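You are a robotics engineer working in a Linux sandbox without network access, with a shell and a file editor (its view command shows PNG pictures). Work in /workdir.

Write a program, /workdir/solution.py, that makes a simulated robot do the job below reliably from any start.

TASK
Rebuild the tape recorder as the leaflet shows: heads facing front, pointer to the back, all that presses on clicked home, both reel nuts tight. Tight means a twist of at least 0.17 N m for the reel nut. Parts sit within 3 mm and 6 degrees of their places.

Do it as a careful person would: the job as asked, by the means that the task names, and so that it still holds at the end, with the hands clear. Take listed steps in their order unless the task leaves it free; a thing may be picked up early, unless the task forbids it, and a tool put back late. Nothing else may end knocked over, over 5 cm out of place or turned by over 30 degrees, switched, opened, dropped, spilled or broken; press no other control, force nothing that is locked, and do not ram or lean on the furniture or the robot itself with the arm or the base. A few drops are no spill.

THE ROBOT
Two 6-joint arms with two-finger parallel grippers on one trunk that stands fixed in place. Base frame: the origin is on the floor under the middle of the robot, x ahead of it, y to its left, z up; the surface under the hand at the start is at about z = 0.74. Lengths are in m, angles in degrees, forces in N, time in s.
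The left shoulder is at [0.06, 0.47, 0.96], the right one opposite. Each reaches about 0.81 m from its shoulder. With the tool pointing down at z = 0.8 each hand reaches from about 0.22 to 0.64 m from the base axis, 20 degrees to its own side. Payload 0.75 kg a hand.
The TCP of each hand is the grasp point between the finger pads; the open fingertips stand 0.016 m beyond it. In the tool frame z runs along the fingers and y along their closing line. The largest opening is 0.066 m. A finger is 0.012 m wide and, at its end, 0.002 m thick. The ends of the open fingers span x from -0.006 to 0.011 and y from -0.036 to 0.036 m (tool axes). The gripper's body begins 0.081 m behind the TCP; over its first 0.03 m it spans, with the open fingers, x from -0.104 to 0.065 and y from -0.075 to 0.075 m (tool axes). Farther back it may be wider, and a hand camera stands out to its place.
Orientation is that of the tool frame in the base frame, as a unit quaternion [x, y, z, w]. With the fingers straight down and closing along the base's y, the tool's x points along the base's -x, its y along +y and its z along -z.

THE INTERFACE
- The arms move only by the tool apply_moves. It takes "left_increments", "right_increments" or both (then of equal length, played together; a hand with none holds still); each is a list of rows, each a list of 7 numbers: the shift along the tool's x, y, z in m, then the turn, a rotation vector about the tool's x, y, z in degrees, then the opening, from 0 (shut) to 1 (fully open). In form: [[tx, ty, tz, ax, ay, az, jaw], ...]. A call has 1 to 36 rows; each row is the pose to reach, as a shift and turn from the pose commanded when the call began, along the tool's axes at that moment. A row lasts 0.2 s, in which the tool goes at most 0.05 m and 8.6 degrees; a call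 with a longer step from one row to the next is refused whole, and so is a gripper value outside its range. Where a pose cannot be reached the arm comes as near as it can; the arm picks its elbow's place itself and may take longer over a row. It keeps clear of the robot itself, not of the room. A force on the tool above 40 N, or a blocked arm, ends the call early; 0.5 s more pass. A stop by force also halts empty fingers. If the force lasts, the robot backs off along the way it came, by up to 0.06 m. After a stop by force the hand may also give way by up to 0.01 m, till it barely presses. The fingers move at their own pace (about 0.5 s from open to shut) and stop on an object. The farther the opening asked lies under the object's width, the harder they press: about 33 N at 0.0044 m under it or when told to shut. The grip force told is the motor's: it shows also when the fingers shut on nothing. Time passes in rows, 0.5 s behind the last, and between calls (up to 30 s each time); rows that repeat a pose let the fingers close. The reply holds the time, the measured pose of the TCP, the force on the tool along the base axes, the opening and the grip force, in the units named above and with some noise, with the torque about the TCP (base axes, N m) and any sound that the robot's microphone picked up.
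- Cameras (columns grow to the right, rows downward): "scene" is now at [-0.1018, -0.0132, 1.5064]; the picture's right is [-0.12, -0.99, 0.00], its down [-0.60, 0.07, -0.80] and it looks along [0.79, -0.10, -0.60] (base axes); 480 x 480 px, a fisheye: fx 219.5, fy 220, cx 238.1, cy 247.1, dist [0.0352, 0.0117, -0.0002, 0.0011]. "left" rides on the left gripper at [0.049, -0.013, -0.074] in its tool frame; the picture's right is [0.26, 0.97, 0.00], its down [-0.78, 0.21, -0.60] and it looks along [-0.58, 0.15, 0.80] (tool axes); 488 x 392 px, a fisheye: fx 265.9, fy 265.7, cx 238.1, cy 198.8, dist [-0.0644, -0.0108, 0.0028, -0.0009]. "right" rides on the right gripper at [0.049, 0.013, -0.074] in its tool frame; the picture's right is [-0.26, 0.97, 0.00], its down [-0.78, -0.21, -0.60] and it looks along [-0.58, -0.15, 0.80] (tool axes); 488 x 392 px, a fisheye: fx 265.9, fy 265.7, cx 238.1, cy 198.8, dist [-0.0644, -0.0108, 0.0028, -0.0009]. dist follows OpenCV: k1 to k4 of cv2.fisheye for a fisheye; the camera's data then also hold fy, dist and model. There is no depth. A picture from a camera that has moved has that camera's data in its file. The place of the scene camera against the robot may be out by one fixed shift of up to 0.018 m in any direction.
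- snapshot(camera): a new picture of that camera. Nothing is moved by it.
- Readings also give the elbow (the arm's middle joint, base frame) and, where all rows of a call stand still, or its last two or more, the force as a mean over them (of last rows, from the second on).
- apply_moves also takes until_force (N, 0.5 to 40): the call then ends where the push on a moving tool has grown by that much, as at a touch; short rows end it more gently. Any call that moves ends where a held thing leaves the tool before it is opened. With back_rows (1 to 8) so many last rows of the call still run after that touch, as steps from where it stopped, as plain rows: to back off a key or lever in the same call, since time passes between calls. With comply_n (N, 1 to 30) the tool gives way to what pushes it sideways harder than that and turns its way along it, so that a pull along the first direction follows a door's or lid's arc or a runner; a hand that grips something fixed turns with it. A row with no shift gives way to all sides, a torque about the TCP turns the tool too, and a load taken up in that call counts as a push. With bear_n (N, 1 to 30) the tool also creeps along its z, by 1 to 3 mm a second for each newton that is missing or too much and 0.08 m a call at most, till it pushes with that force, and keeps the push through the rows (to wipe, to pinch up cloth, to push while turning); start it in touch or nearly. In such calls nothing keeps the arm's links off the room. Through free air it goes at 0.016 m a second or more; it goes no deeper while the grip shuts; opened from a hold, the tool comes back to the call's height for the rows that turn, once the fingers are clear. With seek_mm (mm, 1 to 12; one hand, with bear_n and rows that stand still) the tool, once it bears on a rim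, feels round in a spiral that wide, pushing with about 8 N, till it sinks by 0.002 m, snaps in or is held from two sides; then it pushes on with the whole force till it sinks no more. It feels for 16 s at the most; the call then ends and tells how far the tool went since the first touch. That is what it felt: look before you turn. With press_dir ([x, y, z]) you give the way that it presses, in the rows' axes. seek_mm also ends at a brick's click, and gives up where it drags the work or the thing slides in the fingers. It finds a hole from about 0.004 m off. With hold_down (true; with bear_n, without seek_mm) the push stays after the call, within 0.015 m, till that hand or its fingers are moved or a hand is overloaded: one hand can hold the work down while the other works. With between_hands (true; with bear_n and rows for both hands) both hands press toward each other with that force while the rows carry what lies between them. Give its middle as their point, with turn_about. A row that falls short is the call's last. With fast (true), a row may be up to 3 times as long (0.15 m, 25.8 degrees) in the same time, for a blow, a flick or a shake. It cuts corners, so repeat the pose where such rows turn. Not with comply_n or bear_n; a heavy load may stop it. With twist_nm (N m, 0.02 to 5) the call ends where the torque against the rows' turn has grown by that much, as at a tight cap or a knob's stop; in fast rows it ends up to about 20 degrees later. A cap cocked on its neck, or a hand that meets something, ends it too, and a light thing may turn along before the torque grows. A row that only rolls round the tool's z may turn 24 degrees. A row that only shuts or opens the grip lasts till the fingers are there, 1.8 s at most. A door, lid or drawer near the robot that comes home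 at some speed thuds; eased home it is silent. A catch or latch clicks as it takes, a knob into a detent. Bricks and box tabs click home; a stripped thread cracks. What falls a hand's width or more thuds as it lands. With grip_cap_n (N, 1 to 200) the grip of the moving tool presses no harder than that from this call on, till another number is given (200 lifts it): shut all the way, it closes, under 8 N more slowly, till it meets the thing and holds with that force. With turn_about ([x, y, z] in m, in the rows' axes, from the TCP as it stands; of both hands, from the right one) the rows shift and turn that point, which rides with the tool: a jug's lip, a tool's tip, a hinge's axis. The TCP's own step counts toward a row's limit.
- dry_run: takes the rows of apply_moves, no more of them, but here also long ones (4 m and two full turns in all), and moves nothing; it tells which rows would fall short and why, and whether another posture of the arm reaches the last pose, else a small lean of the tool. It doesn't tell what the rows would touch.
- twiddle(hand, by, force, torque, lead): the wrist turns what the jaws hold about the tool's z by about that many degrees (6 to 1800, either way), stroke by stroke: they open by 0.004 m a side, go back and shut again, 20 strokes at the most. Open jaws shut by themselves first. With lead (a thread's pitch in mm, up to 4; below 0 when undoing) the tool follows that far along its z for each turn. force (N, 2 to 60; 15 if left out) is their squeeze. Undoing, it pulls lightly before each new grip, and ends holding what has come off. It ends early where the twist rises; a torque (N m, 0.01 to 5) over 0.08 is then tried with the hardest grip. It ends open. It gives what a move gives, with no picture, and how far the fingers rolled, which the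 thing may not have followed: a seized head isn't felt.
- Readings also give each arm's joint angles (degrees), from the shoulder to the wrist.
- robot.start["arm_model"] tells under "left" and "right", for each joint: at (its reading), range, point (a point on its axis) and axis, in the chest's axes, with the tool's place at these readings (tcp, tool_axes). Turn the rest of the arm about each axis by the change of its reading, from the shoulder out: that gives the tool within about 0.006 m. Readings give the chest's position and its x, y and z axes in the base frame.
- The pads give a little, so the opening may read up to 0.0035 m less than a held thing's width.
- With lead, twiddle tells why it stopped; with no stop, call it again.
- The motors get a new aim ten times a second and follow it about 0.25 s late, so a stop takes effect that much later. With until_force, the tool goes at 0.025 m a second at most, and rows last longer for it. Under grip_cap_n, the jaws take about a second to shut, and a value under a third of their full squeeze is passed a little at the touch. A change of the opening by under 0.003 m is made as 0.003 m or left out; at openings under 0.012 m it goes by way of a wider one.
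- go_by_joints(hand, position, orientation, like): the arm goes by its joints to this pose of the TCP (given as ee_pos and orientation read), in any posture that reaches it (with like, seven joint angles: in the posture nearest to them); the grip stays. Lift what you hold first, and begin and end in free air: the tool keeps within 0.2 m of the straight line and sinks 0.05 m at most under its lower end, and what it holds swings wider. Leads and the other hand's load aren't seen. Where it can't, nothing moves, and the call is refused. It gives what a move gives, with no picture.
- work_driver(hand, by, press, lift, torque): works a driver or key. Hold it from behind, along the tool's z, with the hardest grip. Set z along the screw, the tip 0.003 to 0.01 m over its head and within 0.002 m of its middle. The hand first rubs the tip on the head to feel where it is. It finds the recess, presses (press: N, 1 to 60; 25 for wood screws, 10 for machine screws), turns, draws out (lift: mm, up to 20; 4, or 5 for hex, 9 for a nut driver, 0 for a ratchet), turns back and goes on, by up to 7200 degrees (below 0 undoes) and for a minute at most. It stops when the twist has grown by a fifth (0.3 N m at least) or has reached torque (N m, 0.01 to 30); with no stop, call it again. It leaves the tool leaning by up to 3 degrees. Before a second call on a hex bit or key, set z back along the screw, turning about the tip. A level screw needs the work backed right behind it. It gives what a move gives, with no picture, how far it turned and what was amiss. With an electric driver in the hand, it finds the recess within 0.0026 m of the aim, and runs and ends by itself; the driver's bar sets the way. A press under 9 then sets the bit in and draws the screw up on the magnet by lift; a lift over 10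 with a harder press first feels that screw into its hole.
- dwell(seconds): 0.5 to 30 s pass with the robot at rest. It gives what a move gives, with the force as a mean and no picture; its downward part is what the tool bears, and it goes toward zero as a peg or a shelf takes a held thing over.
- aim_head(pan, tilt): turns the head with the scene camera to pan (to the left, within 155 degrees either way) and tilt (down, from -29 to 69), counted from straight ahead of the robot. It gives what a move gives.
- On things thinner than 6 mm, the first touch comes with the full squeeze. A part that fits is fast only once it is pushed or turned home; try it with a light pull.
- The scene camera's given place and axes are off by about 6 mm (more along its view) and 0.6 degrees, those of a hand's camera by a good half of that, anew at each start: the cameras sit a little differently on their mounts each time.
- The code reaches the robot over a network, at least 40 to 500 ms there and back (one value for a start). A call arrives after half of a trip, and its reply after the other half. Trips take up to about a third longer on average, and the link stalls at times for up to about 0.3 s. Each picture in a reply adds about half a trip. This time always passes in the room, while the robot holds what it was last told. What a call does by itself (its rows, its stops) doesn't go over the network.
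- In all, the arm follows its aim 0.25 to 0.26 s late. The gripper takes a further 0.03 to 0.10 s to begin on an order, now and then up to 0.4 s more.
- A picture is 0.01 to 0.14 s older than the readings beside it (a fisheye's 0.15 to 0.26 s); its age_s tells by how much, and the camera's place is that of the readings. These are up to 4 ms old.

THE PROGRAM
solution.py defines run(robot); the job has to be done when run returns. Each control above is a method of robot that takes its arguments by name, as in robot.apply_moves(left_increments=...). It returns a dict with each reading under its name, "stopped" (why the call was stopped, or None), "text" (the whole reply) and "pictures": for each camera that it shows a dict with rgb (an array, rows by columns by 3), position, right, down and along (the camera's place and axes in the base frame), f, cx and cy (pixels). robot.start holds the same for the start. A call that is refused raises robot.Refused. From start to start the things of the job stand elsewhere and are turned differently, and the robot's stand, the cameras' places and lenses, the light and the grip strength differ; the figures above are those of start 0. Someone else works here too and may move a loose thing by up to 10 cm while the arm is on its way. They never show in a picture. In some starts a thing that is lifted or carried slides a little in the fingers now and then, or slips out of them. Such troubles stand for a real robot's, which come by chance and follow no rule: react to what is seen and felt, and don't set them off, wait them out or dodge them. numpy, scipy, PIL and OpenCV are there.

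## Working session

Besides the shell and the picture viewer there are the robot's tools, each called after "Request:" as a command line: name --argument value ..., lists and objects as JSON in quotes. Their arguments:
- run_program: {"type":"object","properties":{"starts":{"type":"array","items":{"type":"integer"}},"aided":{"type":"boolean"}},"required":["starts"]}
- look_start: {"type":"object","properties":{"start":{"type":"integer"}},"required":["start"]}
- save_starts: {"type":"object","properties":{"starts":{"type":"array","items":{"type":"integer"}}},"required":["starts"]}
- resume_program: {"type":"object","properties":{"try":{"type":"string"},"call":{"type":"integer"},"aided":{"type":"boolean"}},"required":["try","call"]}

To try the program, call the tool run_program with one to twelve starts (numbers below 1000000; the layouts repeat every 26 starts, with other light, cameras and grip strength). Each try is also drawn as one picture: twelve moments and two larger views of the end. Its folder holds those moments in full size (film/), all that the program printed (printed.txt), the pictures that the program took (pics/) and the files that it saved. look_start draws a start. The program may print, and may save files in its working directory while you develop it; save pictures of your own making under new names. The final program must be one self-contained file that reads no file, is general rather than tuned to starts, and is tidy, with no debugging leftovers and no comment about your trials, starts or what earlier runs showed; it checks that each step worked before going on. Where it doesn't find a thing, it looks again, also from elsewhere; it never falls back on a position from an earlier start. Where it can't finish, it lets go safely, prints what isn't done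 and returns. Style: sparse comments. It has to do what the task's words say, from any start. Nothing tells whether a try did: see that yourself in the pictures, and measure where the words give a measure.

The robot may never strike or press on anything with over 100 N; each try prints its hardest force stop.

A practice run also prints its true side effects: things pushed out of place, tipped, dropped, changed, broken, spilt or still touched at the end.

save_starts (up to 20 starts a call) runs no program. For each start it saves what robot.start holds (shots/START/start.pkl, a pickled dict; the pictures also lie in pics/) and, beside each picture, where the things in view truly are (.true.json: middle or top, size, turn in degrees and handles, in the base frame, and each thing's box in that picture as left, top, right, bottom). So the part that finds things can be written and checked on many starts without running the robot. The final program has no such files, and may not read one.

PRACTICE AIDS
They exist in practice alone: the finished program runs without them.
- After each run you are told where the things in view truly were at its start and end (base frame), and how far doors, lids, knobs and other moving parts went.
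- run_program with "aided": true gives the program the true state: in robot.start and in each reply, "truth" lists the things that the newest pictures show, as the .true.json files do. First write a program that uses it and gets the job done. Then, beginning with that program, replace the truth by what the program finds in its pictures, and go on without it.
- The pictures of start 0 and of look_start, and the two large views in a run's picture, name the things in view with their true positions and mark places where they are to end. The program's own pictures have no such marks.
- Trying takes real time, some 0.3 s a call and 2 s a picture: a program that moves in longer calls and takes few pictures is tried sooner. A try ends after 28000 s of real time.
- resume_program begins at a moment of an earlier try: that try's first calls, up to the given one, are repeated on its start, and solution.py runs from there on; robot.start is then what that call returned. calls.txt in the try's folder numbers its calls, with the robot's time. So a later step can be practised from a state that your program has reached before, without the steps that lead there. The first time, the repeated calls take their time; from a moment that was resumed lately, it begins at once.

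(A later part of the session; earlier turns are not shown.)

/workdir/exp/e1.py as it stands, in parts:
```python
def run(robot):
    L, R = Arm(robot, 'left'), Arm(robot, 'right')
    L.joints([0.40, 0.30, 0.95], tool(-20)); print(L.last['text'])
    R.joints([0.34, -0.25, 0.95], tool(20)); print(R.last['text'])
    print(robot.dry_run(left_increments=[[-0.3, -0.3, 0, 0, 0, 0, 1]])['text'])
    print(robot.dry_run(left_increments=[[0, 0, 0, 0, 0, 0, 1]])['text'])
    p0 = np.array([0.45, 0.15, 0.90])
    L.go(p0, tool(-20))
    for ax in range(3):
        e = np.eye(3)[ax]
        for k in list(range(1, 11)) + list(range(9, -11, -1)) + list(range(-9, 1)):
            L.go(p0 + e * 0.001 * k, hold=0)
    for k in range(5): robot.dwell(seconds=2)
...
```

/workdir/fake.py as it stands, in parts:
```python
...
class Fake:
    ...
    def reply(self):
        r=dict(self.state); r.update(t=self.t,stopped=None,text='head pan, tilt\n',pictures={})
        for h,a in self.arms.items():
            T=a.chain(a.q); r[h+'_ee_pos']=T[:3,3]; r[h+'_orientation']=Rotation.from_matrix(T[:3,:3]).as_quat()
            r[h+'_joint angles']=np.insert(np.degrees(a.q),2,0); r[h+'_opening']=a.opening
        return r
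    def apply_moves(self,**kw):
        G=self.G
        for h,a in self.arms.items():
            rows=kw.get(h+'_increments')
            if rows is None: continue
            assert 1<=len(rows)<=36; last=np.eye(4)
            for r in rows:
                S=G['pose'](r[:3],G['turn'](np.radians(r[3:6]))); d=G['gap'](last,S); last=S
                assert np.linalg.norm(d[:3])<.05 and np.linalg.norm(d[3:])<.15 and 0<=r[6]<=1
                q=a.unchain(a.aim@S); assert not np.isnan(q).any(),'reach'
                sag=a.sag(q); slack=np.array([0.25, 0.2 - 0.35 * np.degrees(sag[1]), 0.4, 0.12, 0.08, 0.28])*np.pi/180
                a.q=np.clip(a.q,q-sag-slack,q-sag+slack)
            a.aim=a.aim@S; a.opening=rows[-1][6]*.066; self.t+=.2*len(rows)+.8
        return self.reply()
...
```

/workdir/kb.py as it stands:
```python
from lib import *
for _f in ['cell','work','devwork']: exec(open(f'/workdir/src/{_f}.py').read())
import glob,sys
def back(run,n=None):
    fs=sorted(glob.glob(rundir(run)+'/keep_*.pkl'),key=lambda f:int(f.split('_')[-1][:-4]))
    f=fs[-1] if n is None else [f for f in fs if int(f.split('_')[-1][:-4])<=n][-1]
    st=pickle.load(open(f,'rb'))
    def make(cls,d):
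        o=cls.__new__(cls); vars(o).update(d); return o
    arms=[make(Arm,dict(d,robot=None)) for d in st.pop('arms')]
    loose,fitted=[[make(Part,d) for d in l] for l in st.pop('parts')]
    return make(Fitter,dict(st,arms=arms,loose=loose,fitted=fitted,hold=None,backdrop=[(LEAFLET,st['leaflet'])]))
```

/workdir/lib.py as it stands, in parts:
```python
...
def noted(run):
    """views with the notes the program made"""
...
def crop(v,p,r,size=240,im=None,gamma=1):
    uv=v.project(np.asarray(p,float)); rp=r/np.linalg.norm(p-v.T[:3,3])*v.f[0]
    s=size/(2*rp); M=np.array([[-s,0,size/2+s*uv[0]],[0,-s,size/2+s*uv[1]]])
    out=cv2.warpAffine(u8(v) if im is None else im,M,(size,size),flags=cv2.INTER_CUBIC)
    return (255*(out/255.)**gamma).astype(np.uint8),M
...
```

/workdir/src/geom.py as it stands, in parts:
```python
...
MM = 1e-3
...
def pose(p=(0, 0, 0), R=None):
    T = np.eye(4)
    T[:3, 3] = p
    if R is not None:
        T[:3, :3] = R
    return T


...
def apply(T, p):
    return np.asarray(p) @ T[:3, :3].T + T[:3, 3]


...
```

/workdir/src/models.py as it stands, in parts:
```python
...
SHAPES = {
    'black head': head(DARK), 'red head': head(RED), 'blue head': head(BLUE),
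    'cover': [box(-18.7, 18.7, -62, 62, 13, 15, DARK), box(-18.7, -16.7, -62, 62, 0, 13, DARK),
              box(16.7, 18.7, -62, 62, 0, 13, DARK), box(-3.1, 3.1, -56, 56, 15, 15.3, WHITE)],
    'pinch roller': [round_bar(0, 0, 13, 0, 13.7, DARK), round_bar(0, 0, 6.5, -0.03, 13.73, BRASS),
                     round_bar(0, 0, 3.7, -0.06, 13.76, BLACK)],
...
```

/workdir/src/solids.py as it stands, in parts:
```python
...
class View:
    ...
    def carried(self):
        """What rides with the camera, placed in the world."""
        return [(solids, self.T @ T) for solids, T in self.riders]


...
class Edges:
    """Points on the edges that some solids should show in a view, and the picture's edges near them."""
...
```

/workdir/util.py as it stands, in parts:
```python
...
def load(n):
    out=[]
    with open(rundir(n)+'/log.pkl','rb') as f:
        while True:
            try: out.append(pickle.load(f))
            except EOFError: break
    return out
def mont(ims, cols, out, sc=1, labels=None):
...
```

View /workdir/v/a.png

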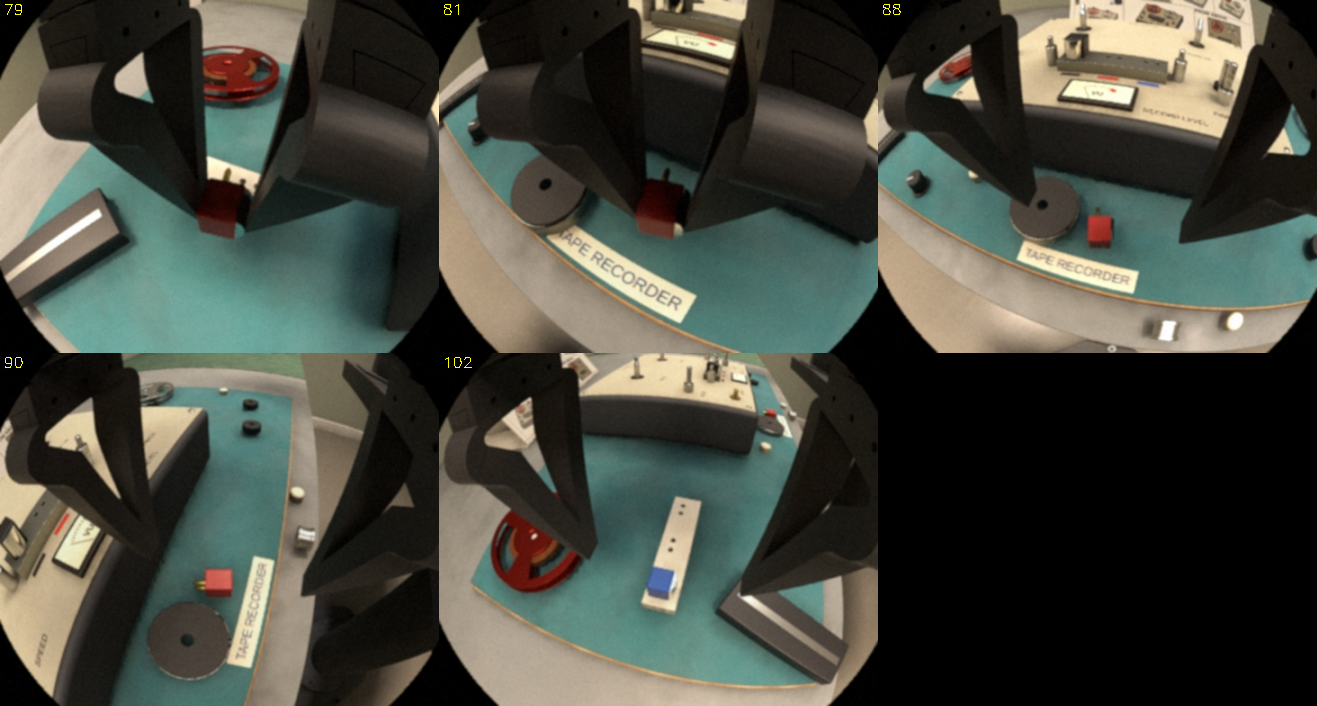

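```bash
cd /workdir; grep -v "travel miss\| look " runs/010_start26/out.txt | cut -c1-170 | awk '/===== cap/{f=1} f' | sed -n '1,110p'
```

```text
===== cap
      found 1651 lead 0.16 cap at [-165.8 -111.6    5. ] yaw 0 tilt 0 TRUE off [ 0.3  0.6 -0.3] yaw 57 tilt 0
      found 553 lead 0.12 cap at [-100.4  -35.6   75.4] yaw -90 tilt 90 TRUE off [-65.1 -75.4 -70.7] yaw 57 tilt 0
      found 477 lead 0.27 cap at [-73.6 -66.2  75.4] yaw -124 tilt 90 TRUE off [-91.9 -44.8 -70.7] yaw 57 tilt 0
   plan cap cost 0.0 left SEAT w 15 [-166 -112    6] hd -35 lean +0 -> [-30 116 100] hd -30 lean +0 
      sighted 0.70 [-0.8  0.5  0.  -0.  -0.   0. ] cap at [-166.6 -111.     5. ] yaw 0 tilt 0 TRUE off [ 1.1  0.  -0.3] yaw 57 tilt 0
149 t355 l at the grasp [-0.5  1.8 -0.2] F [-4.  7.  2.] open 25.6 
150 t356 l shut F [-3.  6.  2.] open 13.6 
      refit 0.30 [-0.7  0.  -0.1  0.1 -0.8  0. ] / 0.18 [-0.4 -0.  -1.2  0.9 -4.3  0.1]
      refit 0.47 [-0.3  0.1 -0.1  0.1 -0.   0. ] / 0.40 [-0.3  0.2 -0.2  0.5 -0.5  0. ]
      over cap at [-29.6 117.2 119.7] yaw 5 tilt 0 TRUE off [0.1 0.8 1. ] yaw 63 tilt 0
158 t371 l peck cap aim [0. 0.] landed [ 0.3  0.7 -5.1] F [-0. -1.  3.] open 13.6 
159 t372 l down [0.6 0.6 0.8] F [ 2. -2.  7.] open 13.6 
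160 t374 l push 8 [ 0.1 -0.1  1.3] F [-6.  3. 16.] open 13.6 | heard: snap
162 t376 l let go F [-3.  2. -1.] open 20.6 
      sighted 0.79 [-0.1  0.1  0.  -0.1  0.   0. ] cap at [-30.  116.1  99.3] yaw 6 tilt 0 TRUE off [ 0.5 -0.1  0.4] yaw 62 tilt 0
166 t381 l MOUNTED cap clicked True F [ 2. -1. -4.] open 66.0 
===== cap
      found 1732 lead 0.18 cap at [ -29.3 -361.7    5. ] yaw -0 tilt 0 TRUE off [ 0.8  0.7 -0.3] yaw 32 tilt 0
      found 1440 lead 0.14 cap at [  -3.  -171.4    5. ] yaw -1 tilt 0 TRUE off [ 0.5  1.4 -0.3] yaw 165 tilt 0
   plan cap cost 0.5 right SEAT w 15 [ -29 -362    6] hd 13 lean -15 -> [ -30 -116  100] hd -105 lean -14 
      sighted 0.77 [-0.2 -0.   0.   0.   0.   0. ] cap at [ -29.5 -361.7    5. ] yaw -0 tilt 0 TRUE off [ 1.   0.7 -0.3] yaw 32 tilt 0
181 t432 r at the grasp [-0.1 -0.4  0.7] F [-5. -3.  3.] open 25.6 
182 t433 r shut F [-3. -2.  2.] open 14.0 
      refit 0.62 [-0.3 -0.1  0.  -0.1 -0.6 -0. ] / 0.56 [-0.8 -0.2  0.7 -0.7 -2.6 -0.3]
      refit 0.45 [ 0.7  0.1  0.2  0.1 -0.8  0. ] / 0.35 [ 1.7 -0.   1.1  1.9  7.2  0.5]
      over cap at [ -27.6 -115.1  124. ] yaw -119 tilt 1 TRUE off [0.1 0.1 0.7] yaw -88 tilt 1
191 t451 r peck cap aim [0. 0.] landed [ 0.1 -1.  -5.2] F [0. 0. 2.] open 14.0 
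192 t452 r down [ 0.4 -0.7  0.5] F [ 9. 10.  3.] open 14.0 
193 t454 r push 8 [0.  0.  1.7] F [ 3.  3. 15.] open 14.0 | heard: snap
195 t456 r let go F [8. 9. 0.] open 20.8 
      sighted 0.49 [ 2.3  1.2 -0.  -0.1  0.1 -0. ] cap at [ -27.7 -114.8   99.3] yaw -119 tilt 0 TRUE off [-1.8 -1.2  0.4] yaw -88 tilt 0
Trying again: the cap is not on its seat.
      found 1468 lead 0.20 cap at [  -3.4 -170.7    5. ] yaw 1 tilt 0 TRUE off [ 0.9  0.7 -0.3] yaw 165 tilt 0
   plan cap cost 1.1 right SEAT w 15 [  -3 -171    6] hd 82 lean +15 -> [ -30 -116  100] hd 45 lean +14 
      sighted 0.57 [ 0.2 -0.7 -0.  -0.  -0.  -0. ] cap at [  -3.2 -171.4    5. ] yaw 1 tilt 0 TRUE off [ 0.7  1.4 -0.3] yaw 165 tilt 0
215 t522 r at the grasp [ 0.5 -0.1  0.5] F [-6. -8.  3.] open 26.0 
216 t524 r shut F [-5. -6.  2.] open 13.8 
      refit 0.35 [-2.  -0.2 -0.6 -0.  -0.9  0. ] / 0.21 [  5.    1.2 -11.    2.1 -30.4   0.9]
      refit 0.38 [-2.  -0.1 -0.3  0.1  0.3 -0.1] / 0.28 [-2.  -0.  -0.5  1.5  2.1 -0.8]
      over cap at [ -27.  -117.8  118.9] yaw -37 tilt 0 TRUE off [0.5 0.8 2.8] yaw 127 tilt 2
225 t539 r peck cap aim [0. 0.] landed [1.6 1.7 1.8] F [ 5.  6. 12.] open 13.8 
226 t541 r peck cap aim [0. 0.] landed [0.7 0.5 1.7] F [ 3.  4. 10.] open 13.6 
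227 t544 r peck cap aim [-0.2 -0.2] landed [-0.4 -0.4  1.8] F [-7. -9.  5.] open 13.6 
228 t547 r peck cap aim [-0.4  0.4] landed [0.6 0.6 1.8] F [3. 4. 9.] open 13.6 
229 t549 r peck cap aim [-0.6  0.4] landed [-1.2  1.   1.9] F [ 2.  2. 10.] open 13.6 
230 t552 r peck cap aim [ 0.4 -0.6] landed [-0.7  1.6  1.8] F [ 3.  5. 10.] open 13.6 
231 t554 r peck cap aim [ 0.4 -0.6] landed [-0.1  0.7  1.6] F [3. 5. 9.] open 13.6 
232 t557 r peck cap aim [ 0.4 -0.8] landed [0.4 0.4 1.6] F [ 4.  7. 10.] open 13.6 
      refit 0.33 [-1.9 -0.2 -0.4 -0.   0.1  0. ] / 0.23 [-1.6 -0.3 -1.3 -0.3 -1.1  0.2]
      over cap at [ -28.8 -117.   118.9] yaw -37 tilt 0 TRUE off [ 1.3 -0.   2.8] yaw 128 tilt 2
242 t587 r seek [4.4 5.8 1.5] F [ 1.  2. 10.] open 13.6 
      refit 0.26 [-2.  -0.2 -0.4 -0.1  0.4  0. ] / 0.18 [-1.4 -0.3 -1.7  0.1  0.6 -0.1]
      over cap at [ -28.7 -120.5  111.8] yaw -37 tilt 1 TRUE off [0.2 0.5 2.9] yaw 128 tilt 5
251 t601 r peck cap aim [0. 0.] landed [0.8 1.1 1.8] F [ 4.  6. 12.] open 13.6 
252 t604 r peck cap aim [ 0.  -0.2] landed [ 0.8 -0.1  1.9] F [ 3.  5. 12.] open 13.6 
253 t606 r peck cap aim [-0.4  0. ] landed [-0.3 -0.2  1.9] F [ 4.  4. 12.] open 13.6 
254 t609 r peck cap aim [-0.4  0.4] landed [0.1 0.8 1.9] F [ 3.  4. 11.] open 13.6 
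255 t611 r peck cap aim [-0.2 -0.8] landed [-1.2 -0.3  1.8] F [ 4.  5. 11.] open 13.6 
256 t614 r peck cap aim [ 0.2 -0.8] landed [-0.2  0.   1.9] F [ 3.  6. 11.] open 13.6 
257 t616 r peck cap aim [ 0.2 -1. ] landed [-0.6 -0.1  1.9] F [ 2.  4. 12.] open 13.6 
258 t619 r peck cap aim [ 0.4 -1. ] landed [ 0.3 -0.5  1.7] F [ 4.  6. 11.] open 13.6 
      refit 0.23 [-2.  -0.2 -0.4 -0.   0.6  0. ] / 0.13 [-1.3 -0.2 -1.8  0.   1.3  0. ]
      over cap at [ -30.3 -117.3  117.8] yaw -36 tilt 1 TRUE off [0.8 0.3 2.9] yaw 128 tilt 5
269 t650 r seek [3.  4.5 1.5] F [ 1.  3. 10.] open 13.8 
      refit 0.22 [-1.7 -0.2 -0.4 -0.1  0.8  0.1] / 0.25 [  3.1   0.7  -8.1   2.6 -30.3   1. ]
      over cap at [ -30.2 -116.9  110.8] yaw -37 tilt 1 TRUE off [0.7 0.9 2.9] yaw 128 tilt 5
275 t660 r peck cap aim [0. 0.] landed [1.2 3.2 1.8] F [ 2.  3. 13.] open 13.6 
276 t662 r peck cap aim [0. 0.] landed [1.  2.4 1.6] F [ 2.  4. 13.] open 13.6 
277 t665 r peck cap aim [0. 0.] landed [1.2 3.3 1.6] F [ 3.  7. 12.] open 13.6 
278 t668 r peck cap aim [0. 0.] landed [0.3 1.4 1.9] F [-1.  1. 11.] open 13.6 
279 t670 r peck cap aim [ 0.  -0.2] landed [0.6 0.8 2. ] F [ 1.  2. 10.] open 13.6 
280 t673 r peck cap aim [-0.2 -0.2] landed [-0.5 -0.2  1.8] F [ 3.  6. 12.] open 13.6 
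281 t677 r peck cap aim [ 0.4 -0.4] landed [-0.1 -0.8  1.9] F [-1.  0. 11.] open 13.6 
282 t679 r peck cap aim [ 0.6 -0.2] landed [0.9 0.5 1.8] F [ 2.  5. 12.] open 13.6 
Trying again: the cap does not go onto its post.
      refit 0.25 [-2.1 -0.3 -0.7 -0.1 -0.1  0. ] / 0.23 [-1.1 -0.5 -2.7 -3.3  6.7  2.5]
289 t692 r set down [-0.7 -0.9 -1.8] F [-3. -6.  4.] open 13.6 
291 t695 r let go F [-1. -2. -0.] open 20.6 
      found 1684 lead 0.16 cap at [-158.  -182.2    5. ] yaw -3 tilt 0 TRUE off [ 0.5  0.2 -0.3] yaw 144 tilt 0
      found 267 lead 0.15 cap at [-83.1 -86.7  75.4] yaw 27 tilt 90 TRUE off [-74.4 -95.3 -70.7] yaw 144 tilt 0
      found 447 lead 0.16 cap at [ -47.8 -117.7   75.4] yaw -96 tilt 90 TRUE off [-109.7  -64.3  -70.7] yaw 144 tilt 0
   plan cap cost 0.6 left SEAT w 15 [-158 -182    6] hd 73 lean -4 -> [-68 -80 100] hd -45 lean -4 
      sighted 0.60 [-0.5 -0.2  0.  -0.  -0.   0. ] cap at [-158.5 -182.3    5. ] yaw -3 tilt 0 TRUE off [ 1.   0.3 -0.3] yaw 144 tilt 0
307 t736 l at the grasp [-0.2  1.5 -0.3] F [-4.  8.  1.] open 26.0 
308 t737 l shut F [-2.  5.  2.] open 14.0 
      refit 0.47 [-0.3  0.2 -0.9 -0.  -0.8  0. ] / 0.52 [ 1.8 -0.4 -4.6 -1.1  2.5 -0.4]
      refit 0.46 [-0.5 -0.1  0.3  0.  -0.7 -0. ] / 0.53 [  0.1  -0.4   0.8  -2.2 -17.   -1.2]
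      over cap at [-67.9 -81.1 120.2] yaw -120 tilt 18 TRUE off [ 2.4  0.1 -1.5] yaw 26 tilt 3
Trying again: left hand cannot reach.
      refit 0.25 [-2.   0.4 -0.4  0.3  0.3  0.2] / 0.34 [-1.2  0.3  0.3  2.7 11.2  0.8]
316 t756 l set down [-0.   0.8  0.3] F [-6.  2.  4.] open 14.0 
318 t758 l let go F [ 1. -0. -1.] open 21.0 
      found 1783 lead 0.16 cap at [-117.6  221.1    5. ] yaw 1 tilt 0 TRUE off [ 0.1 -0.1 -0.3] yaw 56 tilt 0
      found 455 lead 0.10 cap at [-28.8 130.4  73. ] yaw 1 tilt 0 TRUE off [-88.7  90.6 -68.3] yaw 56 tilt 0
   plan cap cost 0.7 left SEAT w 15 [-118  221    6] hd 66 lean +5 -> [-68 -80 100] hd -45 lean +4 
      sighted 0.52 [0.1 0.1 0.  0.  0.  0. ] cap at [-117.5  221.2    5. ] yaw 1 tilt 0 TRUE off [-0.  -0.2 -0.3] yaw 56 tilt 0
330 t793 l at the grasp [-0.4  0.4  0.7] F [1. 0. 3.] open 26.0 
331 t795 l shut F [1. 0. 3.] open 14.0 
      refit 0.65 [-1.5  0.3 -0.8  0.1 -1.3 -0. ] / 0.61 [-1.   0.2 -2.1  0.8 -4.3 -0.2]
      refit 0.66 [ 0.3  0.1 -0.   0.1 -0.2 -0. ] / 0.53 [ 0.4  0.2 -0.2  0.9 -1.6  0.1]
      over cap at [-71.2 -82.4 120.4] yaw -111 tilt 1 TRUE off [-0.3  0.4  1.3] yaw -56 tilt 2
340 t812 l peck cap aim [0. 0.] landed [ 1.  -0.4 -2. ] F [-2.  1.  6.] open 14.0 
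341 t814 l peck cap aim [-0.2  0. ] landed [ 0.2  0.7 -5.2] F [-1. -0.  3.] open 14.0 
342 t816 l down [0.9 0.8 0.9] F [ 4. -6.  1.] open 14.0 
343 t817 l push 8 [ 0.4 -0.2  0.7] F [ 3. -4. 11.] open 13.8 | heard: snap
345 t820 l let go F [-4.  4. -2.] open 20.8 
      sighted 0.89 [ 0.1  0.1  0.1 -0.  -0.1 -0. ] cap at [-67.9 -79.9  99.5] yaw -111 tilt 0 TRUE off [ 0.4 -0.1  0.2] yaw -55 tilt 0
349 t824 l MOUNTED cap clicked True F [ 0. -1. -4.] open 65.6 
===== cap
```

```bash
cd /workdir; grep -v "travel miss\| look " runs/010_start26/out.txt | cut -c1-170 | awk '/===== knob/{f=1} f' | sed -n '1,32p'; echo ------28; grep -v "travel miss\| look " runs/010_start28/out.txt | cut -c1-170 | awk '/===== guide/{f=1} f' | sed -n '1,62p'
```

```text
===== knob
      found 2724 lead 0.22 knob at [-212.3  -61.    -0.5] yaw 32 tilt 90 TRUE off [-0.2 -0.   0.2] yaw 177 tilt 90
      found 259 lead 0.07 cap at [-80.7 -72.8  75.4] yaw 164 tilt 90 TRUE off [13.2 -7.2 24.3] yaw -55 tilt 0
   plan knob cost 5.7 left rest w 22 [-213  -61   -1] hd -2 lean +45 -> [-120  320   10] hd 59 lean -45 
      sighted 0.65 [-0.3  0.  -0.   0.   0.  -0.5] knob at [-212.6  -60.9   -0.5] yaw 159 tilt 90 TRUE off [ 0.1 -0.1  0.2] yaw 177 tilt 90
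415 t1320 l at the grasp [ 3.4 21.  29.8] F [ 2. -1.  5.] open 32.6 
Trying again: the fingers did not get round the knob.
      found 2602 lead 0.24 knob at [-211.5  -61.    -0.5] yaw 103 tilt 90 TRUE off [-1.  -0.   0.2] yaw 177 tilt 90
   plan knob cost 6.1 left rest w 22 [-212  -61   -1] hd -4 lean +44 -> [-160  -50   10] hd -135 lean -45 
      sighted 0.59 [-1.   0.3 -0.   0.   0.   1.2] knob at [-212.5  -60.9   -0.5] yaw 136 tilt 90 TRUE off [-0.  -0.1  0.2] yaw 177 tilt 90
426 t1358 l at the grasp [ 3.5 23.9 30. ] F [ 1.  2. 10.] open 32.6 
Trying again: the fingers did not get round the knob.
      found 2519 lead 0.25 knob at [-211.4  -60.9   -0.5] yaw 108 tilt 90 TRUE off [-1.1 -0.1  0.2] yaw 177 tilt 90
   plan knob cost 6.4 left rest w 22 [-212  -61   -1] hd -4 lean +4 -> [-120  321   11] hd -120 lean +4 
      sighted 0.61 [-1.  -0.  -0.   0.   0.   1.3] knob at [-212.4  -61.1   -0.5] yaw 133 tilt 90 TRUE off [-0.1  0.1  0.2] yaw 177 tilt 90
435 t1393 l at the grasp [-0.4  0.7 -0.1] F [-0. -0.  2.] open 32.6 
436 t1394 l shut F [ 1. -0.  3.] open 20.6 
      refit 0.25 [-0.3  0.  -0.  -0.   1.3 -0.5] / 0.19 [-1.2  0.2  1.3 -0.5  7.9 -3.1]
      refit 0.43 [-0.2 -0.1  0.7  0.   0.3  0. ] / 0.31 [-0.6 -0.   1.6  0.2  0.9 -0.4]
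443 t1410 l set down [ 3.4 -3.1 -0. ] F [-4.  0.  3.] open 20.6 
445 t1413 l let go F [-4.  1. -0.] open 27.6 
      gone cap [-29.4  32.4  73. ]
      found 2895 lead 0.34 knob at [-116.7  314.8   11.1] yaw -31 tilt 90 TRUE off [ 0.2  0.2 -0.4] yaw 60 tilt 90
      found 573 lead 0.16 platform at [ 43.8 304.7   6.2] yaw -179 tilt 180 TRUE off [  82.7 -101.7   -0.5] yaw 85 tilt 0
   plan knob cost 6.6 left rest w 22 [-116  315   11] hd 59 lean -5 -> [-20 211  11] hd 59 lean -4 
      sighted 0.55 [ 0.   0.3  0.  -0.   0.   0.2] knob at [-116.7  315.1   11.1] yaw -118 tilt 90 TRUE off [ 0.2 -0.1 -0.4] yaw 60 tilt 90
456 t1452 l at the grasp [ 0.1  0.1 -0.3] F [1. 0. 3.] open 32.8 
457 t1453 l shut F [-1.  0.  2.] open 20.6 
      refit 0.53 [ 1.5  0.1  0.2 -0.   0.7 -0. ] / 0.41 [ 1.4  0.2  0.5 -0.1  1.1 -0.1]
      refit 0.53 [-0.   0.1 -0.  -0.   0.3  0. ] / 0.41 [-0.1  0.1  0.1 -0.2  0.  -0.3]
463 t1462 l set down [ 3.4 -0.7  1.9] F [-5.  3.  2.] open 20.6 
465 t1465 l let go F [-3.  1. -1.] open 27.6 
------28
===== guide roller
      found 2477 lead 0.52 guide roller at [-151.6 -333.5    6.9] yaw 2 tilt 0 TRUE off [ 0.1  0.5 -0.2] yaw 27 tilt 0
   plan guide roller cost 0.1 right SEAT w 20 [-152 -333    7] hd -13 lean +4 -> [ -30 -116   87] hd 45 lean +4 
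      sighted 0.75 [ 0.1 -0.3 -0.  -0.   0.   0. ] guide roller at [-151.5 -333.7    6.9] yaw 2 tilt 0 TRUE off [ 0.   0.7 -0.2] yaw 27 tilt 0
98 t261 r at the grasp [-0.2 -1.1 -0.2] F [ 0. -0.  2.] open 30.7 
99 t262 r shut F [-0. -1.  2.] open 18.9 
      refit 0.54 [ 0.1 -0.1  0.1 -0.  -0.4  0. ] / 0.43 [-0.4 -0.2  0.8  0.2 -1.7  0. ]
      refit 0.61 [ 0.3 -0.1 -0.2  0.   0.8  0. ] / 0.49 [ 0.6  0.  -0.6  0.1  1.8  0. ]
      over guide roller at [ -30.7 -115.2  122. ] yaw 61 tilt 0 TRUE off [0.2 0.2 0.7] yaw 85 tilt 1
107 t276 r peck guide roller aim [0. 0.] landed [ 0.6  0.7 -1.8] F [-0.  0.  6.] open 18.9 
108 t278 r peck guide roller aim [-0.2 -0.2] landed [ 0.7  0.6 -1.5] F [-4. -1.  5.] open 18.9 
109 t281 r peck guide roller aim [-0.2 -0.2] landed [ 0.6  0.8 -5.5] F [2. 3. 3.] open 18.9 
110 t283 r down [0.2 1.3 0. ] F [0. 1. 3.] open 18.9 
112 t285 r let go F [-4. -3. -2.] open 25.9 
      sighted 0.76 [-0.1  0.1  0.1  0.   0.  -0. ] guide roller at [ -30.1 -115.9   87.2] yaw 61 tilt 0 TRUE off [ 0.6 -0.1 -0.5] yaw 85 tilt 0
116 t290 r MOUNTED guide roller clicked False F [-2. -2. -3.] open 65.9 
===== guide roller
      found 2567 lead 0.54 guide roller at [-154.4 -150.     6.9] yaw -0 tilt 0 TRUE off [ 0.9  0.  -0.2] yaw 179 tilt 0
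   plan guide roller cost 1.9 left SEAT w 20 [-154 -150    7] hd 139 lean -29 -> [-30 116  87] hd 59 lean -29 
      sighted 0.00 [-3.1 -0.9  0.   0.  -0.  -0. ] guide roller at [-157.5 -150.9    6.9] yaw -0 tilt 0 TRUE off [-0.  51.9 -0.2] yaw -152 tilt 0
Trying again: the guide roller is not where it was.
      found 2476 lead 0.65 guide roller at [-158.2  -99.6    6.9] yaw -1 tilt 0 TRUE off [ 0.7  0.6 -0.2] yaw -152 tilt 0
      found 2498 lead 0.55 guide roller at [-158.4  -99.7    6.9] yaw 0 tilt 0 TRUE off [ 0.9  0.7 -0.2] yaw -152 tilt 0
   plan guide roller cost 1.0 left SEAT w 20 [-158 -100    7] hd -45 lean +19 -> [-30 116  87] hd -30 lean +19 
      sighted 0.56 [ 1.4  0.1 -0.   0.   0.  -0. ] guide roller at [-157.   -99.5    6.9] yaw 0 tilt 0 TRUE off [-0.5  0.5 -0.2] yaw -152 tilt 0
142 t392 l at the grasp [0.1 0.9 0.6] F [ 0. -2.  3.] open 30.0 
143 t394 l shut F [ 2. -4.  4.] open 18.9 
      refit 0.62 [ 1.   0.   0.5 -0.1  0.4  0.1] / 0.52 [ 0.6  0.2  1.5 -0.7  0.9  0.6]
      refit 0.62 [-0.1  0.1  0.4 -0.2 -0.9  0.2] / 0.54 [-0.6  0.2  1.5 -1.2 -1.6  0.7]
      over guide roller at [-29.  117.7 120.8] yaw 15 tilt 1 TRUE off [ 0.5  0.3 -1.1] yaw -137 tilt 1
151 t407 l peck guide roller aim [0. 0.] landed [0.5 0.7 0.2] F [-1.  2.  8.] open 18.9 
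152 t410 l peck guide roller aim [-0.2 -0.2] landed [ 0.7 -0.6  0.5] F [-3.  3.  9.] open 18.9 
153 t413 l peck guide roller aim [-0.4  0. ] landed [ 0.4  0.  -0.2] F [ 0. -0.  9.] open 18.9 
154 t415 l peck guide roller aim [-0.6  0. ] landed [ 0.3  0.1 -0.2] F [1. 0. 8.] open 18.9 
155 t418 l peck guide roller aim [-0.8 -0.2] landed [-0.2 -2.3  1.6] F [ 1. -0.  9.] open 18.9 
156 t420 l peck guide roller aim [-0.8  0. ] landed [-0.3  0.8 -2.6] F [ 2. -0.  3.] open 18.9 
157 t423 l peck guide roller aim [-0.8 -0.4] landed [-1.6 -1.4  1.6] F [-3.  3.  8.] open 18.9 
158 t425 l peck guide roller aim [-0.8 -0.4] landed [-0.2 -2.   1.3] F [ 3. -3.  9.] open 18.9 
      refit 0.60 [-0.2  0.   0.3 -0.1 -0.   0.1] / 0.49 [-0.4  0.1  0.9 -0.6  0.5  0.5]
      over guide roller at [-29.7 114.9 121.9] yaw 15 tilt 0 TRUE off [ 0.2  0.1 -1.2] yaw -137 tilt 1
169 t449 l seek [ 2.9 -1.  -5.1] F [ 1. -1.  9.] open 18.9 | stopped in row 3 (left hand): it sank and bears again, or is held from two sides; the commanded pose is now t
170 t451 l down [ 4.6 -1.7 15.1] F [-18.  14.  18.] open 18.5 
171 t453 l push 6 [ 1.9 -0.4 16. ] F [-6.  5. 27.] open 18.5 
173 t456 l let go F [ 6. -5.  1.] open 25.5 
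      sighted 0.75 [ 0.2  0.1  0.1 -0.1 -0.1 -0. ] guide roller at [-29.8 116.1  87.2] yaw 15 tilt 0 TRUE off [ 0.3 -0.1 -0.5] yaw -154 tilt 0
177 t460 l MOUNTED guide roller clicked False F [-1.  1. -4.] open 65.5 
===== cap
      found 1099 lead 0.02 cap at [-208.1   -3.    -6.6] yaw -1 tilt 0 TRUE off [-0.4 -0.   2.3] yaw 171 tilt 86
   plan cap cost 0.5 left SEAT w 15 [-208   -3   -6] hd -3 lean -4 -> [-30 116 100] hd 0 lean -4 
      sighted 0.41 [-0.3  0.2  0.   0.  -0.  -0. ] cap at [-208.4   -2.7   -6.6] yaw -1 tilt 0 TRUE off [-0.1 -0.3  2.3] yaw 171 tilt 86
187 t486 l at the grasp [-0.1  0.3  0.7] F [-5.  9.  3.] open 25.5 
188 t488 l shut F [-4.  6.  3.] open 13.7 
      refit 0.20 [-1.  -0.  -0.3  0.   0.3  0. ] / 0.07 [ 1.9 -0.2 -5.5  1.2 -8.9  0.4]
      refit 0.26 [ 1.9 -0.   0.2  0.  -0.3 -0. ] / 0.18 [ 0.8 -0.2  0.6 -0.9 -9.3 -0.4]
      over cap at [-29.  116.9 121.4] yaw 2 tilt 1 TRUE off [0.5 0.1 1.3] yaw 174 tilt 88
197 t502 l peck cap aim [0. 0.] landed [ 0.7 -3.4  1.1] F [ 7. -6. 10.] open 13.7 
198 t504 l peck cap aim [0. 0.] landed [2.5 0.1 1.3] F [ 5. -4. 11.] open 13.7 
199 t507 l peck cap aim [0. 0.] landed [ 0.7 -0.8  1.3] F [-4.  2.  7.] open 13.7 
200 t510 l peck cap aim [-0.2  0.2] landed [-0.2 -1.6  1. ] F [ 6. -4. 10.] open 13.7 
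201 t512 l peck cap aim [-0.2  0.2] landed [0.8 0.6 1.5] F [ 4. -4.  9.] open 13.7 
202 t515 l peck cap aim [-0.4  0.2] landed [-0.3 -1.   1.2] F [0. 1. 8.] open 13.7 
203 t517 l peck cap aim [-0.4  0.4] landed [-0.2 -0.9  1.1] F [ 4. -5.  9.] open 13.7 
```

```bash
cd /workdir; cat > t1.py <<'E'
from kb import *
for n,name,kw,res in load((10,26)):
    if name=='apply_moves' and 409<=n<=415:
        print(n,len(kw.get('left_increments',[])),res['stopped'],res['left_ee_pos'],res['left_joint angles'],res['left_elbow'],res['right_ee_pos'],res['left_wrist_force'], res['text'][:100].replace('\n','/'),res['text'].split('head pan, tilt')[1][20:].replace('\n','/'))
V=[v for v in noted((10,28)) if 177<v.n<196]
print([(v.n,v.name) for v in V])
ims=[]
for v in V:
    p=v.info['held'][1][:3,3]+Z*.005 if v.info['held'] else np.array([-208.5,-3,-4.3])*MM
    ims.append(crop(v,p,.022,250)[0])
V=[v for v in noted((10,26)) if v.info['held'] and v.label=='cap'][:15]
for v in V:
    p=v.info['held'][1][:3,3]+Z*.005
    im,M=crop(v,p,.022,250)
    e=Edges(v,[(SHAPES['cap'],v.info['held'][1])],v.carried(),3,2.0)
    for q in e.uv@M[:,:2].T+M[:,2]: cv2.circle(im,(int(q[0]),int(q[1])),1,(255,0,255),-1)
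    ims.append(im)
mont(ims,5,'v/a.png')
E
python t1.py; grep -v "travel miss\| look " runs/010_start26/out.txt | cut -c1-170 | awk '/===== knob/{f=1} f' | sed -n '33,62p' | grep -v refit
```

```text
410 31 None [0.2528, 0.0876, 0.805] [71.1, 28.8, 0.0, 102.6, -22.3, 50.2, 26.5] [0.124, 0.284, 1.1939] [0.3267, -0.4526, 0.9804] [1.4, -1.0, 2.3] t: 1314.2/left_ee_pos: [0.2528, 0.0876, 0.805]/left_orientation: [0.488, 0.86, 0.106, 0.103]/left_wr 
412 12 None [0.2525, 0.088, 0.8046] [71.1, 28.8, 0.0, 102.6, -22.3, 50.2, 26.5] [0.124, 0.284, 1.1939] [0.3267, -0.4526, 0.9804] [-0.4, 0.8, 2.7] t: 1316.5/left_ee_pos: [0.2525, 0.088, 0.8046]/left_orientation: [0.488, 0.86, 0.107, 0.102]/left_wr 
413 11 None [0.2493, 0.0821, 0.7924] [74.6, 28.7, 0.0, 108.5, -36.9, 41.5, 64.8] [0.112, 0.2811, 1.1939] [0.3267, -0.4526, 0.9804] [2.4, -1.9, 4.2] t: 1318.3/left_ee_pos: [0.2493, 0.0821, 0.7924]/left_orientation: [0.315, 0.925, 0.063, 0.204]/left_ 
414 7 None [0.2493, 0.0821, 0.7922] [74.6, 28.7, 0.0, 108.6, -37.0, 41.4, 65.0] [0.112, 0.2811, 1.1939] [0.3267, -0.4526, 0.9804] [1.8, -2.0, 4.6] t: 1319.4/left_ee_pos: [0.2493, 0.0821, 0.7922]/left_orientation: [0.314, 0.925, 0.063, 0.203]/left_ 
415 7 None [0.2492, 0.0821, 0.7921] [74.6, 28.7, 0.0, 108.6, -37.0, 41.3, 65.0] [0.112, 0.2811, 1.1939] [0.3267, -0.4526, 0.9804] [1.6, -0.8, 4.9] t: 1320.5/left_ee_pos: [0.2492, 0.0821, 0.7921]/left_orientation: [0.314, 0.925, 0.063, 0.203]/left_ 
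[(179, 'left'), (181, 'left'), (183, 'left'), (191, 'left'), (193, 'left')]
      found 2989 lead 0.34 knob at [-16.7 209.6  11.1] yaw -146 tilt 90 TRUE off [ 0.2  0.4 -0.4] yaw 60 tilt 90
      found 377 lead 0.03 red head at [ 44.7 322.    7.7] yaw 5 tilt 90 TRUE off [-99.2 -70.    7. ] yaw 0 tilt 0
      found 299 lead 0.09 red head at [ 49.9 362.9   7.7] yaw -62 tilt 90 TRUE off [-104.4 -110.9    7. ] yaw 0 tilt 0
      found 448 lead 0.05 red head at [ 33.7 290.3   9.1] yaw -135 tilt 90 TRUE off [-88.2 -38.3   5.6] yaw 0 tilt 0
      found 414 lead 0.00 red head at [ 89.9 280.7   7.7] yaw 120 tilt 90 TRUE off [-144.4  -28.7    7. ] yaw 0 tilt 0
   plan knob cost 6.5 left rest w 22 [-16 210  11] hd -119 lean +50 -> [-170 -180   10] hd 180 lean -40 
      sighted 0.47 [ 0.3  0.7 -0.   0.  -0.  -0. ] knob at [-16.4 210.3  11.1] yaw 55 tilt 90 TRUE off [-0.1 -0.3 -0.4] yaw 60 tilt 90
476 t1520 l at the grasp [-0.3  0.2 -0.9] F [ 0. -0. -3.] open 32.8 
477 t1521 l shut F [ 3.  0. -1.] open 20.6 
483 t1534 l set down [  1.1 -13.5  57.8] F [-2. 13. 10.] open 20.6 
485 t1536 l let go F [-1.  6. 10.] open 27.6 
      found 2062 lead 0.03 black head at [-166.2 -192.4    7.7] yaw 143 tilt 90
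      found 252 lead 0.47 cap at [-85.2 -78.8  75.4] yaw -96 tilt 90 TRUE off [17.7 -1.2 24.3] yaw -55 tilt 0
      found 467 lead 0.14 cap at [ -34.  -106.9   75.4] yaw -113 tilt 90 TRUE off [ 5.5 -9.1 24.3] yaw -86 tilt 0
      found 398 lead 0.51 cap at [-71.1 -56.1  73. ] yaw -0 tilt 0 TRUE off [  3.6 -23.9  26.7] yaw -55 tilt 0
      found 319 lead 0.07 cap at [-59.8  -2.3  75.4] yaw -1 tilt 90 TRUE off [ -7.7 -77.7  24.3] yaw -55 tilt 0
      found 324 lead 0.45 cap at [-47.8 -63.3  73. ] yaw 0 tilt 0 TRUE off [-19.7 -16.7  26.7] yaw -55 tilt 0
      found 544 lead 0.49 cap at [ -60.7 -101.1   73. ] yaw 0 tilt 0 TRUE off [-6.8 21.1 26.7] yaw -55 tilt 0
      found 296 lead 0.05 cap at [-31.6 104.8  75.4] yaw -66 tilt 90 TRUE off [ 2.1 11.2 24.3] yaw 62 tilt 0
      found 294 lead 0.45 nut at [-53.7 -31.6  80.3] yaw -154 tilt 90 TRUE off [ -90.8 -188.4  -73.6] yaw 0 tilt 0
      found 4901 lead 0.15 silver reel at [-27.4 -55.5  73.3] yaw -3 tilt 0 TRUE off [  93.9 -261.5  -59.6] yaw 20 tilt 0
      found 2325 lead 0.07 black head at [-29.1 292.5   7.7] yaw -158 tilt 90 TRUE off [-0.4 -0.5  0. ] yaw 122 tilt 90
      found 2284 lead 0.18 black head at [-29.2 292.1   7.7] yaw -152 tilt 90 TRUE off [-0.3 -0.1  0. ] yaw 122 tilt 90
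      found 8456 lead 1.00 red reel at [ 65.9 318.8  14.9] yaw -21 tilt 0 TRUE off [ 0.6 -0.8 -1.2] yaw -20 tilt 0
      found 460 lead 0.07 cap at [-27.5 137.6  75.4] yaw 68 tilt 90 TRUE off [ -2.  -21.6  24.3] yaw 62 tilt 0
   plan knob cost 7.5 left rest w 22 [-30 288  11] hd -87 lean -15 -> [-119  220   11] hd 29 lean -4 
      sighted 0.28 [-1.2 -0.6 -0.  -0.   0.  -0.2] knob at [-31.1 288.3  11.1] yaw -107 tilt 90 TRUE off [-137.4 -482.3   -2.4] yaw -78 tilt 0
Trying again: the knob is not where it was.
```

View /workdir/v/a.png

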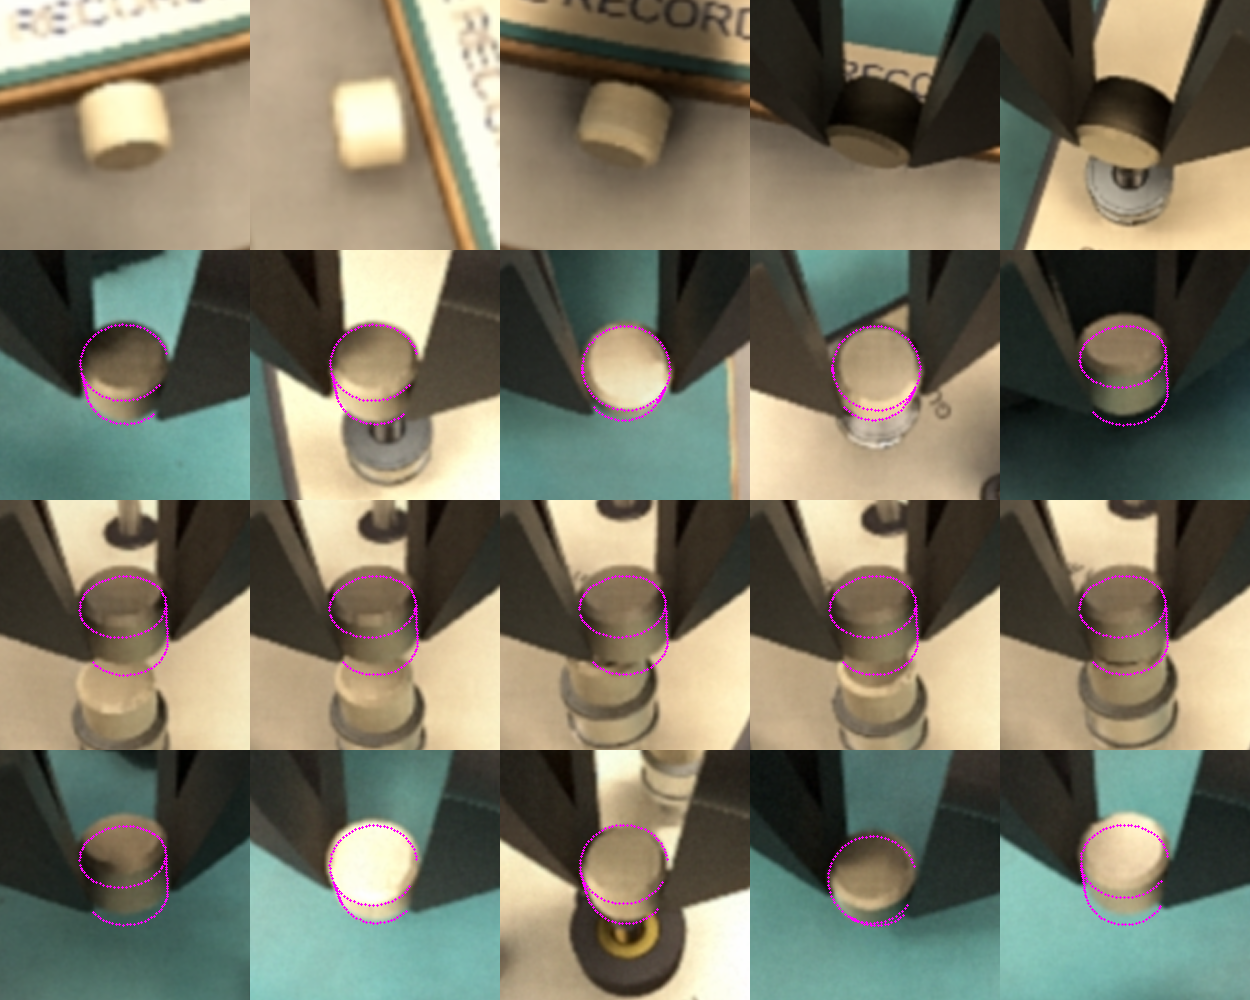

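```bash
cd /workdir; ls runs/010_start26/film | head -20; cat > t1.py <<'E'
from kb import *
for n,name,kw,res in load((10,26)):
    if name=='apply_moves' and (n in (410,483) ): print(res['text'])
    if name=='apply_moves' and 479<=n<=483:
        T=pose(res['left_ee_pos'],Rotation.from_quat(res['left_orientation']).as_matrix())
        print(n,len(kw.get('left_increments',[])),res['stopped'],res['left_ee_pos'],res['left_joint angles'],res['left_elbow'],apply(T,[0,0,-.2]),T[:3,0],res['left_wrist_force'])
E
python t1.py
```

```text
00_0s.png
01_41s.png
02_107s.png
03_159s.png
04_244s.png
05_411s.png
06_587s.png
07_911s.png
08_1120s.png
09_1352s.png
10_1712s.png
11_1960s.png
t: 1314.2
left_ee_pos: [0.2528, 0.0876, 0.805]
left_orientation: [0.488, 0.86, 0.106, 0.103]
left_wrist_force: [1.4, -1.0, 2.3]
left_torque: [0.07, 0.09, -0.02]
left_opening: 0.0656
left_gripper_force: 0.0
left_joint angles: [71.1, 28.8, 0.0, 102.6, -22.3, 50.2, 26.5]
left_elbow: [0.124, 0.284, 1.1939]
left hand out of reach, approached as far as the arm can: row 13 (row 13: the arm would meet the robot's body; short by 0.001 m and 3.0 degrees)
right_ee_pos: [0.3267, -0.4526, 0.9804]
right_orientation: [-0.035, 0.998, -0.047, -0.002]
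right_wrist_force: [1.0, 0.2, 0.7]
right_torque: [-0.01, 0.01, 0.0]
right_opening: 0.0656
right_gripper_force: 0.1
right_joint angles: [7.7, -14.6, 0.0, 121.3, -5.6, 74.2, 5.2]
right_elbow: [0.042, -0.472, 1.265]
left joints allow a turn about the tool's z of: [0.0, -140.0]
chest position: [0.0001, 0.0, 0.96]
chest axes: [[1.0, 0.0, 0.0], [0.0, 1.0, 0.0], [0.0, 0.0, 1.0]]
head pan, tilt: [20.3, 32.3]
479 3 None [0.4681, 0.3443, 0.801] [-1.6, 44.1, 0.0, 88.8, 44.5, 78.9, -140.9] [0.3121, 0.4771, 1.1339] [0.53 0.48 0.93] [ 0.31  0.56 -0.76] [8.1, -0.5, -5.2]
481 33 None [0.2869, -0.0706, 0.8253] [78.7, 48.9, 0.0, 66.8, -43.3, 58.9, -77.3] [0.1119, 0.2099, 1.1119] [ 0.16 -0.06  0.98] [0.79 0.07 0.61] [-2.6, 13.2, 9.9]
t: 1533.9
left_ee_pos: [0.2869, -0.0708, 0.8254]
left_orientation: [0.945, 0.021, 0.323, 0.048]
left_wrist_force: [-1.8, 12.9, 10.4]
left_torque: [-0.07, 1.2, -0.72]
left_opening: 0.0206
left_gripper_force: 33.1
left_joint angles: [78.7, 48.9, 0.0, 66.7, -43.3, 58.9, -77.4]
left_elbow: [0.1119, 0.2099, 1.1119]
left hand out of reach, approached as far as the arm can: row 1 (row 1: the arm would meet the robot's body; short by 0.016 m and 1.0 degrees)
right_ee_pos: [0.3267, -0.4526, 0.9804]
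right_orientation: [-0.035, 0.998, -0.047, -0.002]
right_wrist_force: [0.5, -0.7, -0.1]
right_torque: [-0.01, -0.01, 0.0]
right_opening: 0.0656
right_gripper_force: 0.0
right_joint angles: [7.7, -14.6, 0.0, 121.3, -5.6, 74.2, 5.2]
right_elbow: [0.042, -0.472, 1.265]
left joints allow a turn about the tool's z of: [90.0, -250.0]
chest position: [0.0001, 0.0, 0.96]
chest axes: [[1.0, 0.0, 0.0], [0.0, 1.0, 0.0], [0.0, 0.0, 1.0]]
head pan, tilt: [20.3, 32.3]
483 13 None [0.2869, -0.0708, 0.8254] [78.7, 48.9, 0.0, 66.7, -43.3, 58.9, -77.4] [0.1119, 0.2099, 1.1119] [ 0.16 -0.06  0.98] [0.79 0.07 0.61] [-1.8, 12.9, 10.4]
```

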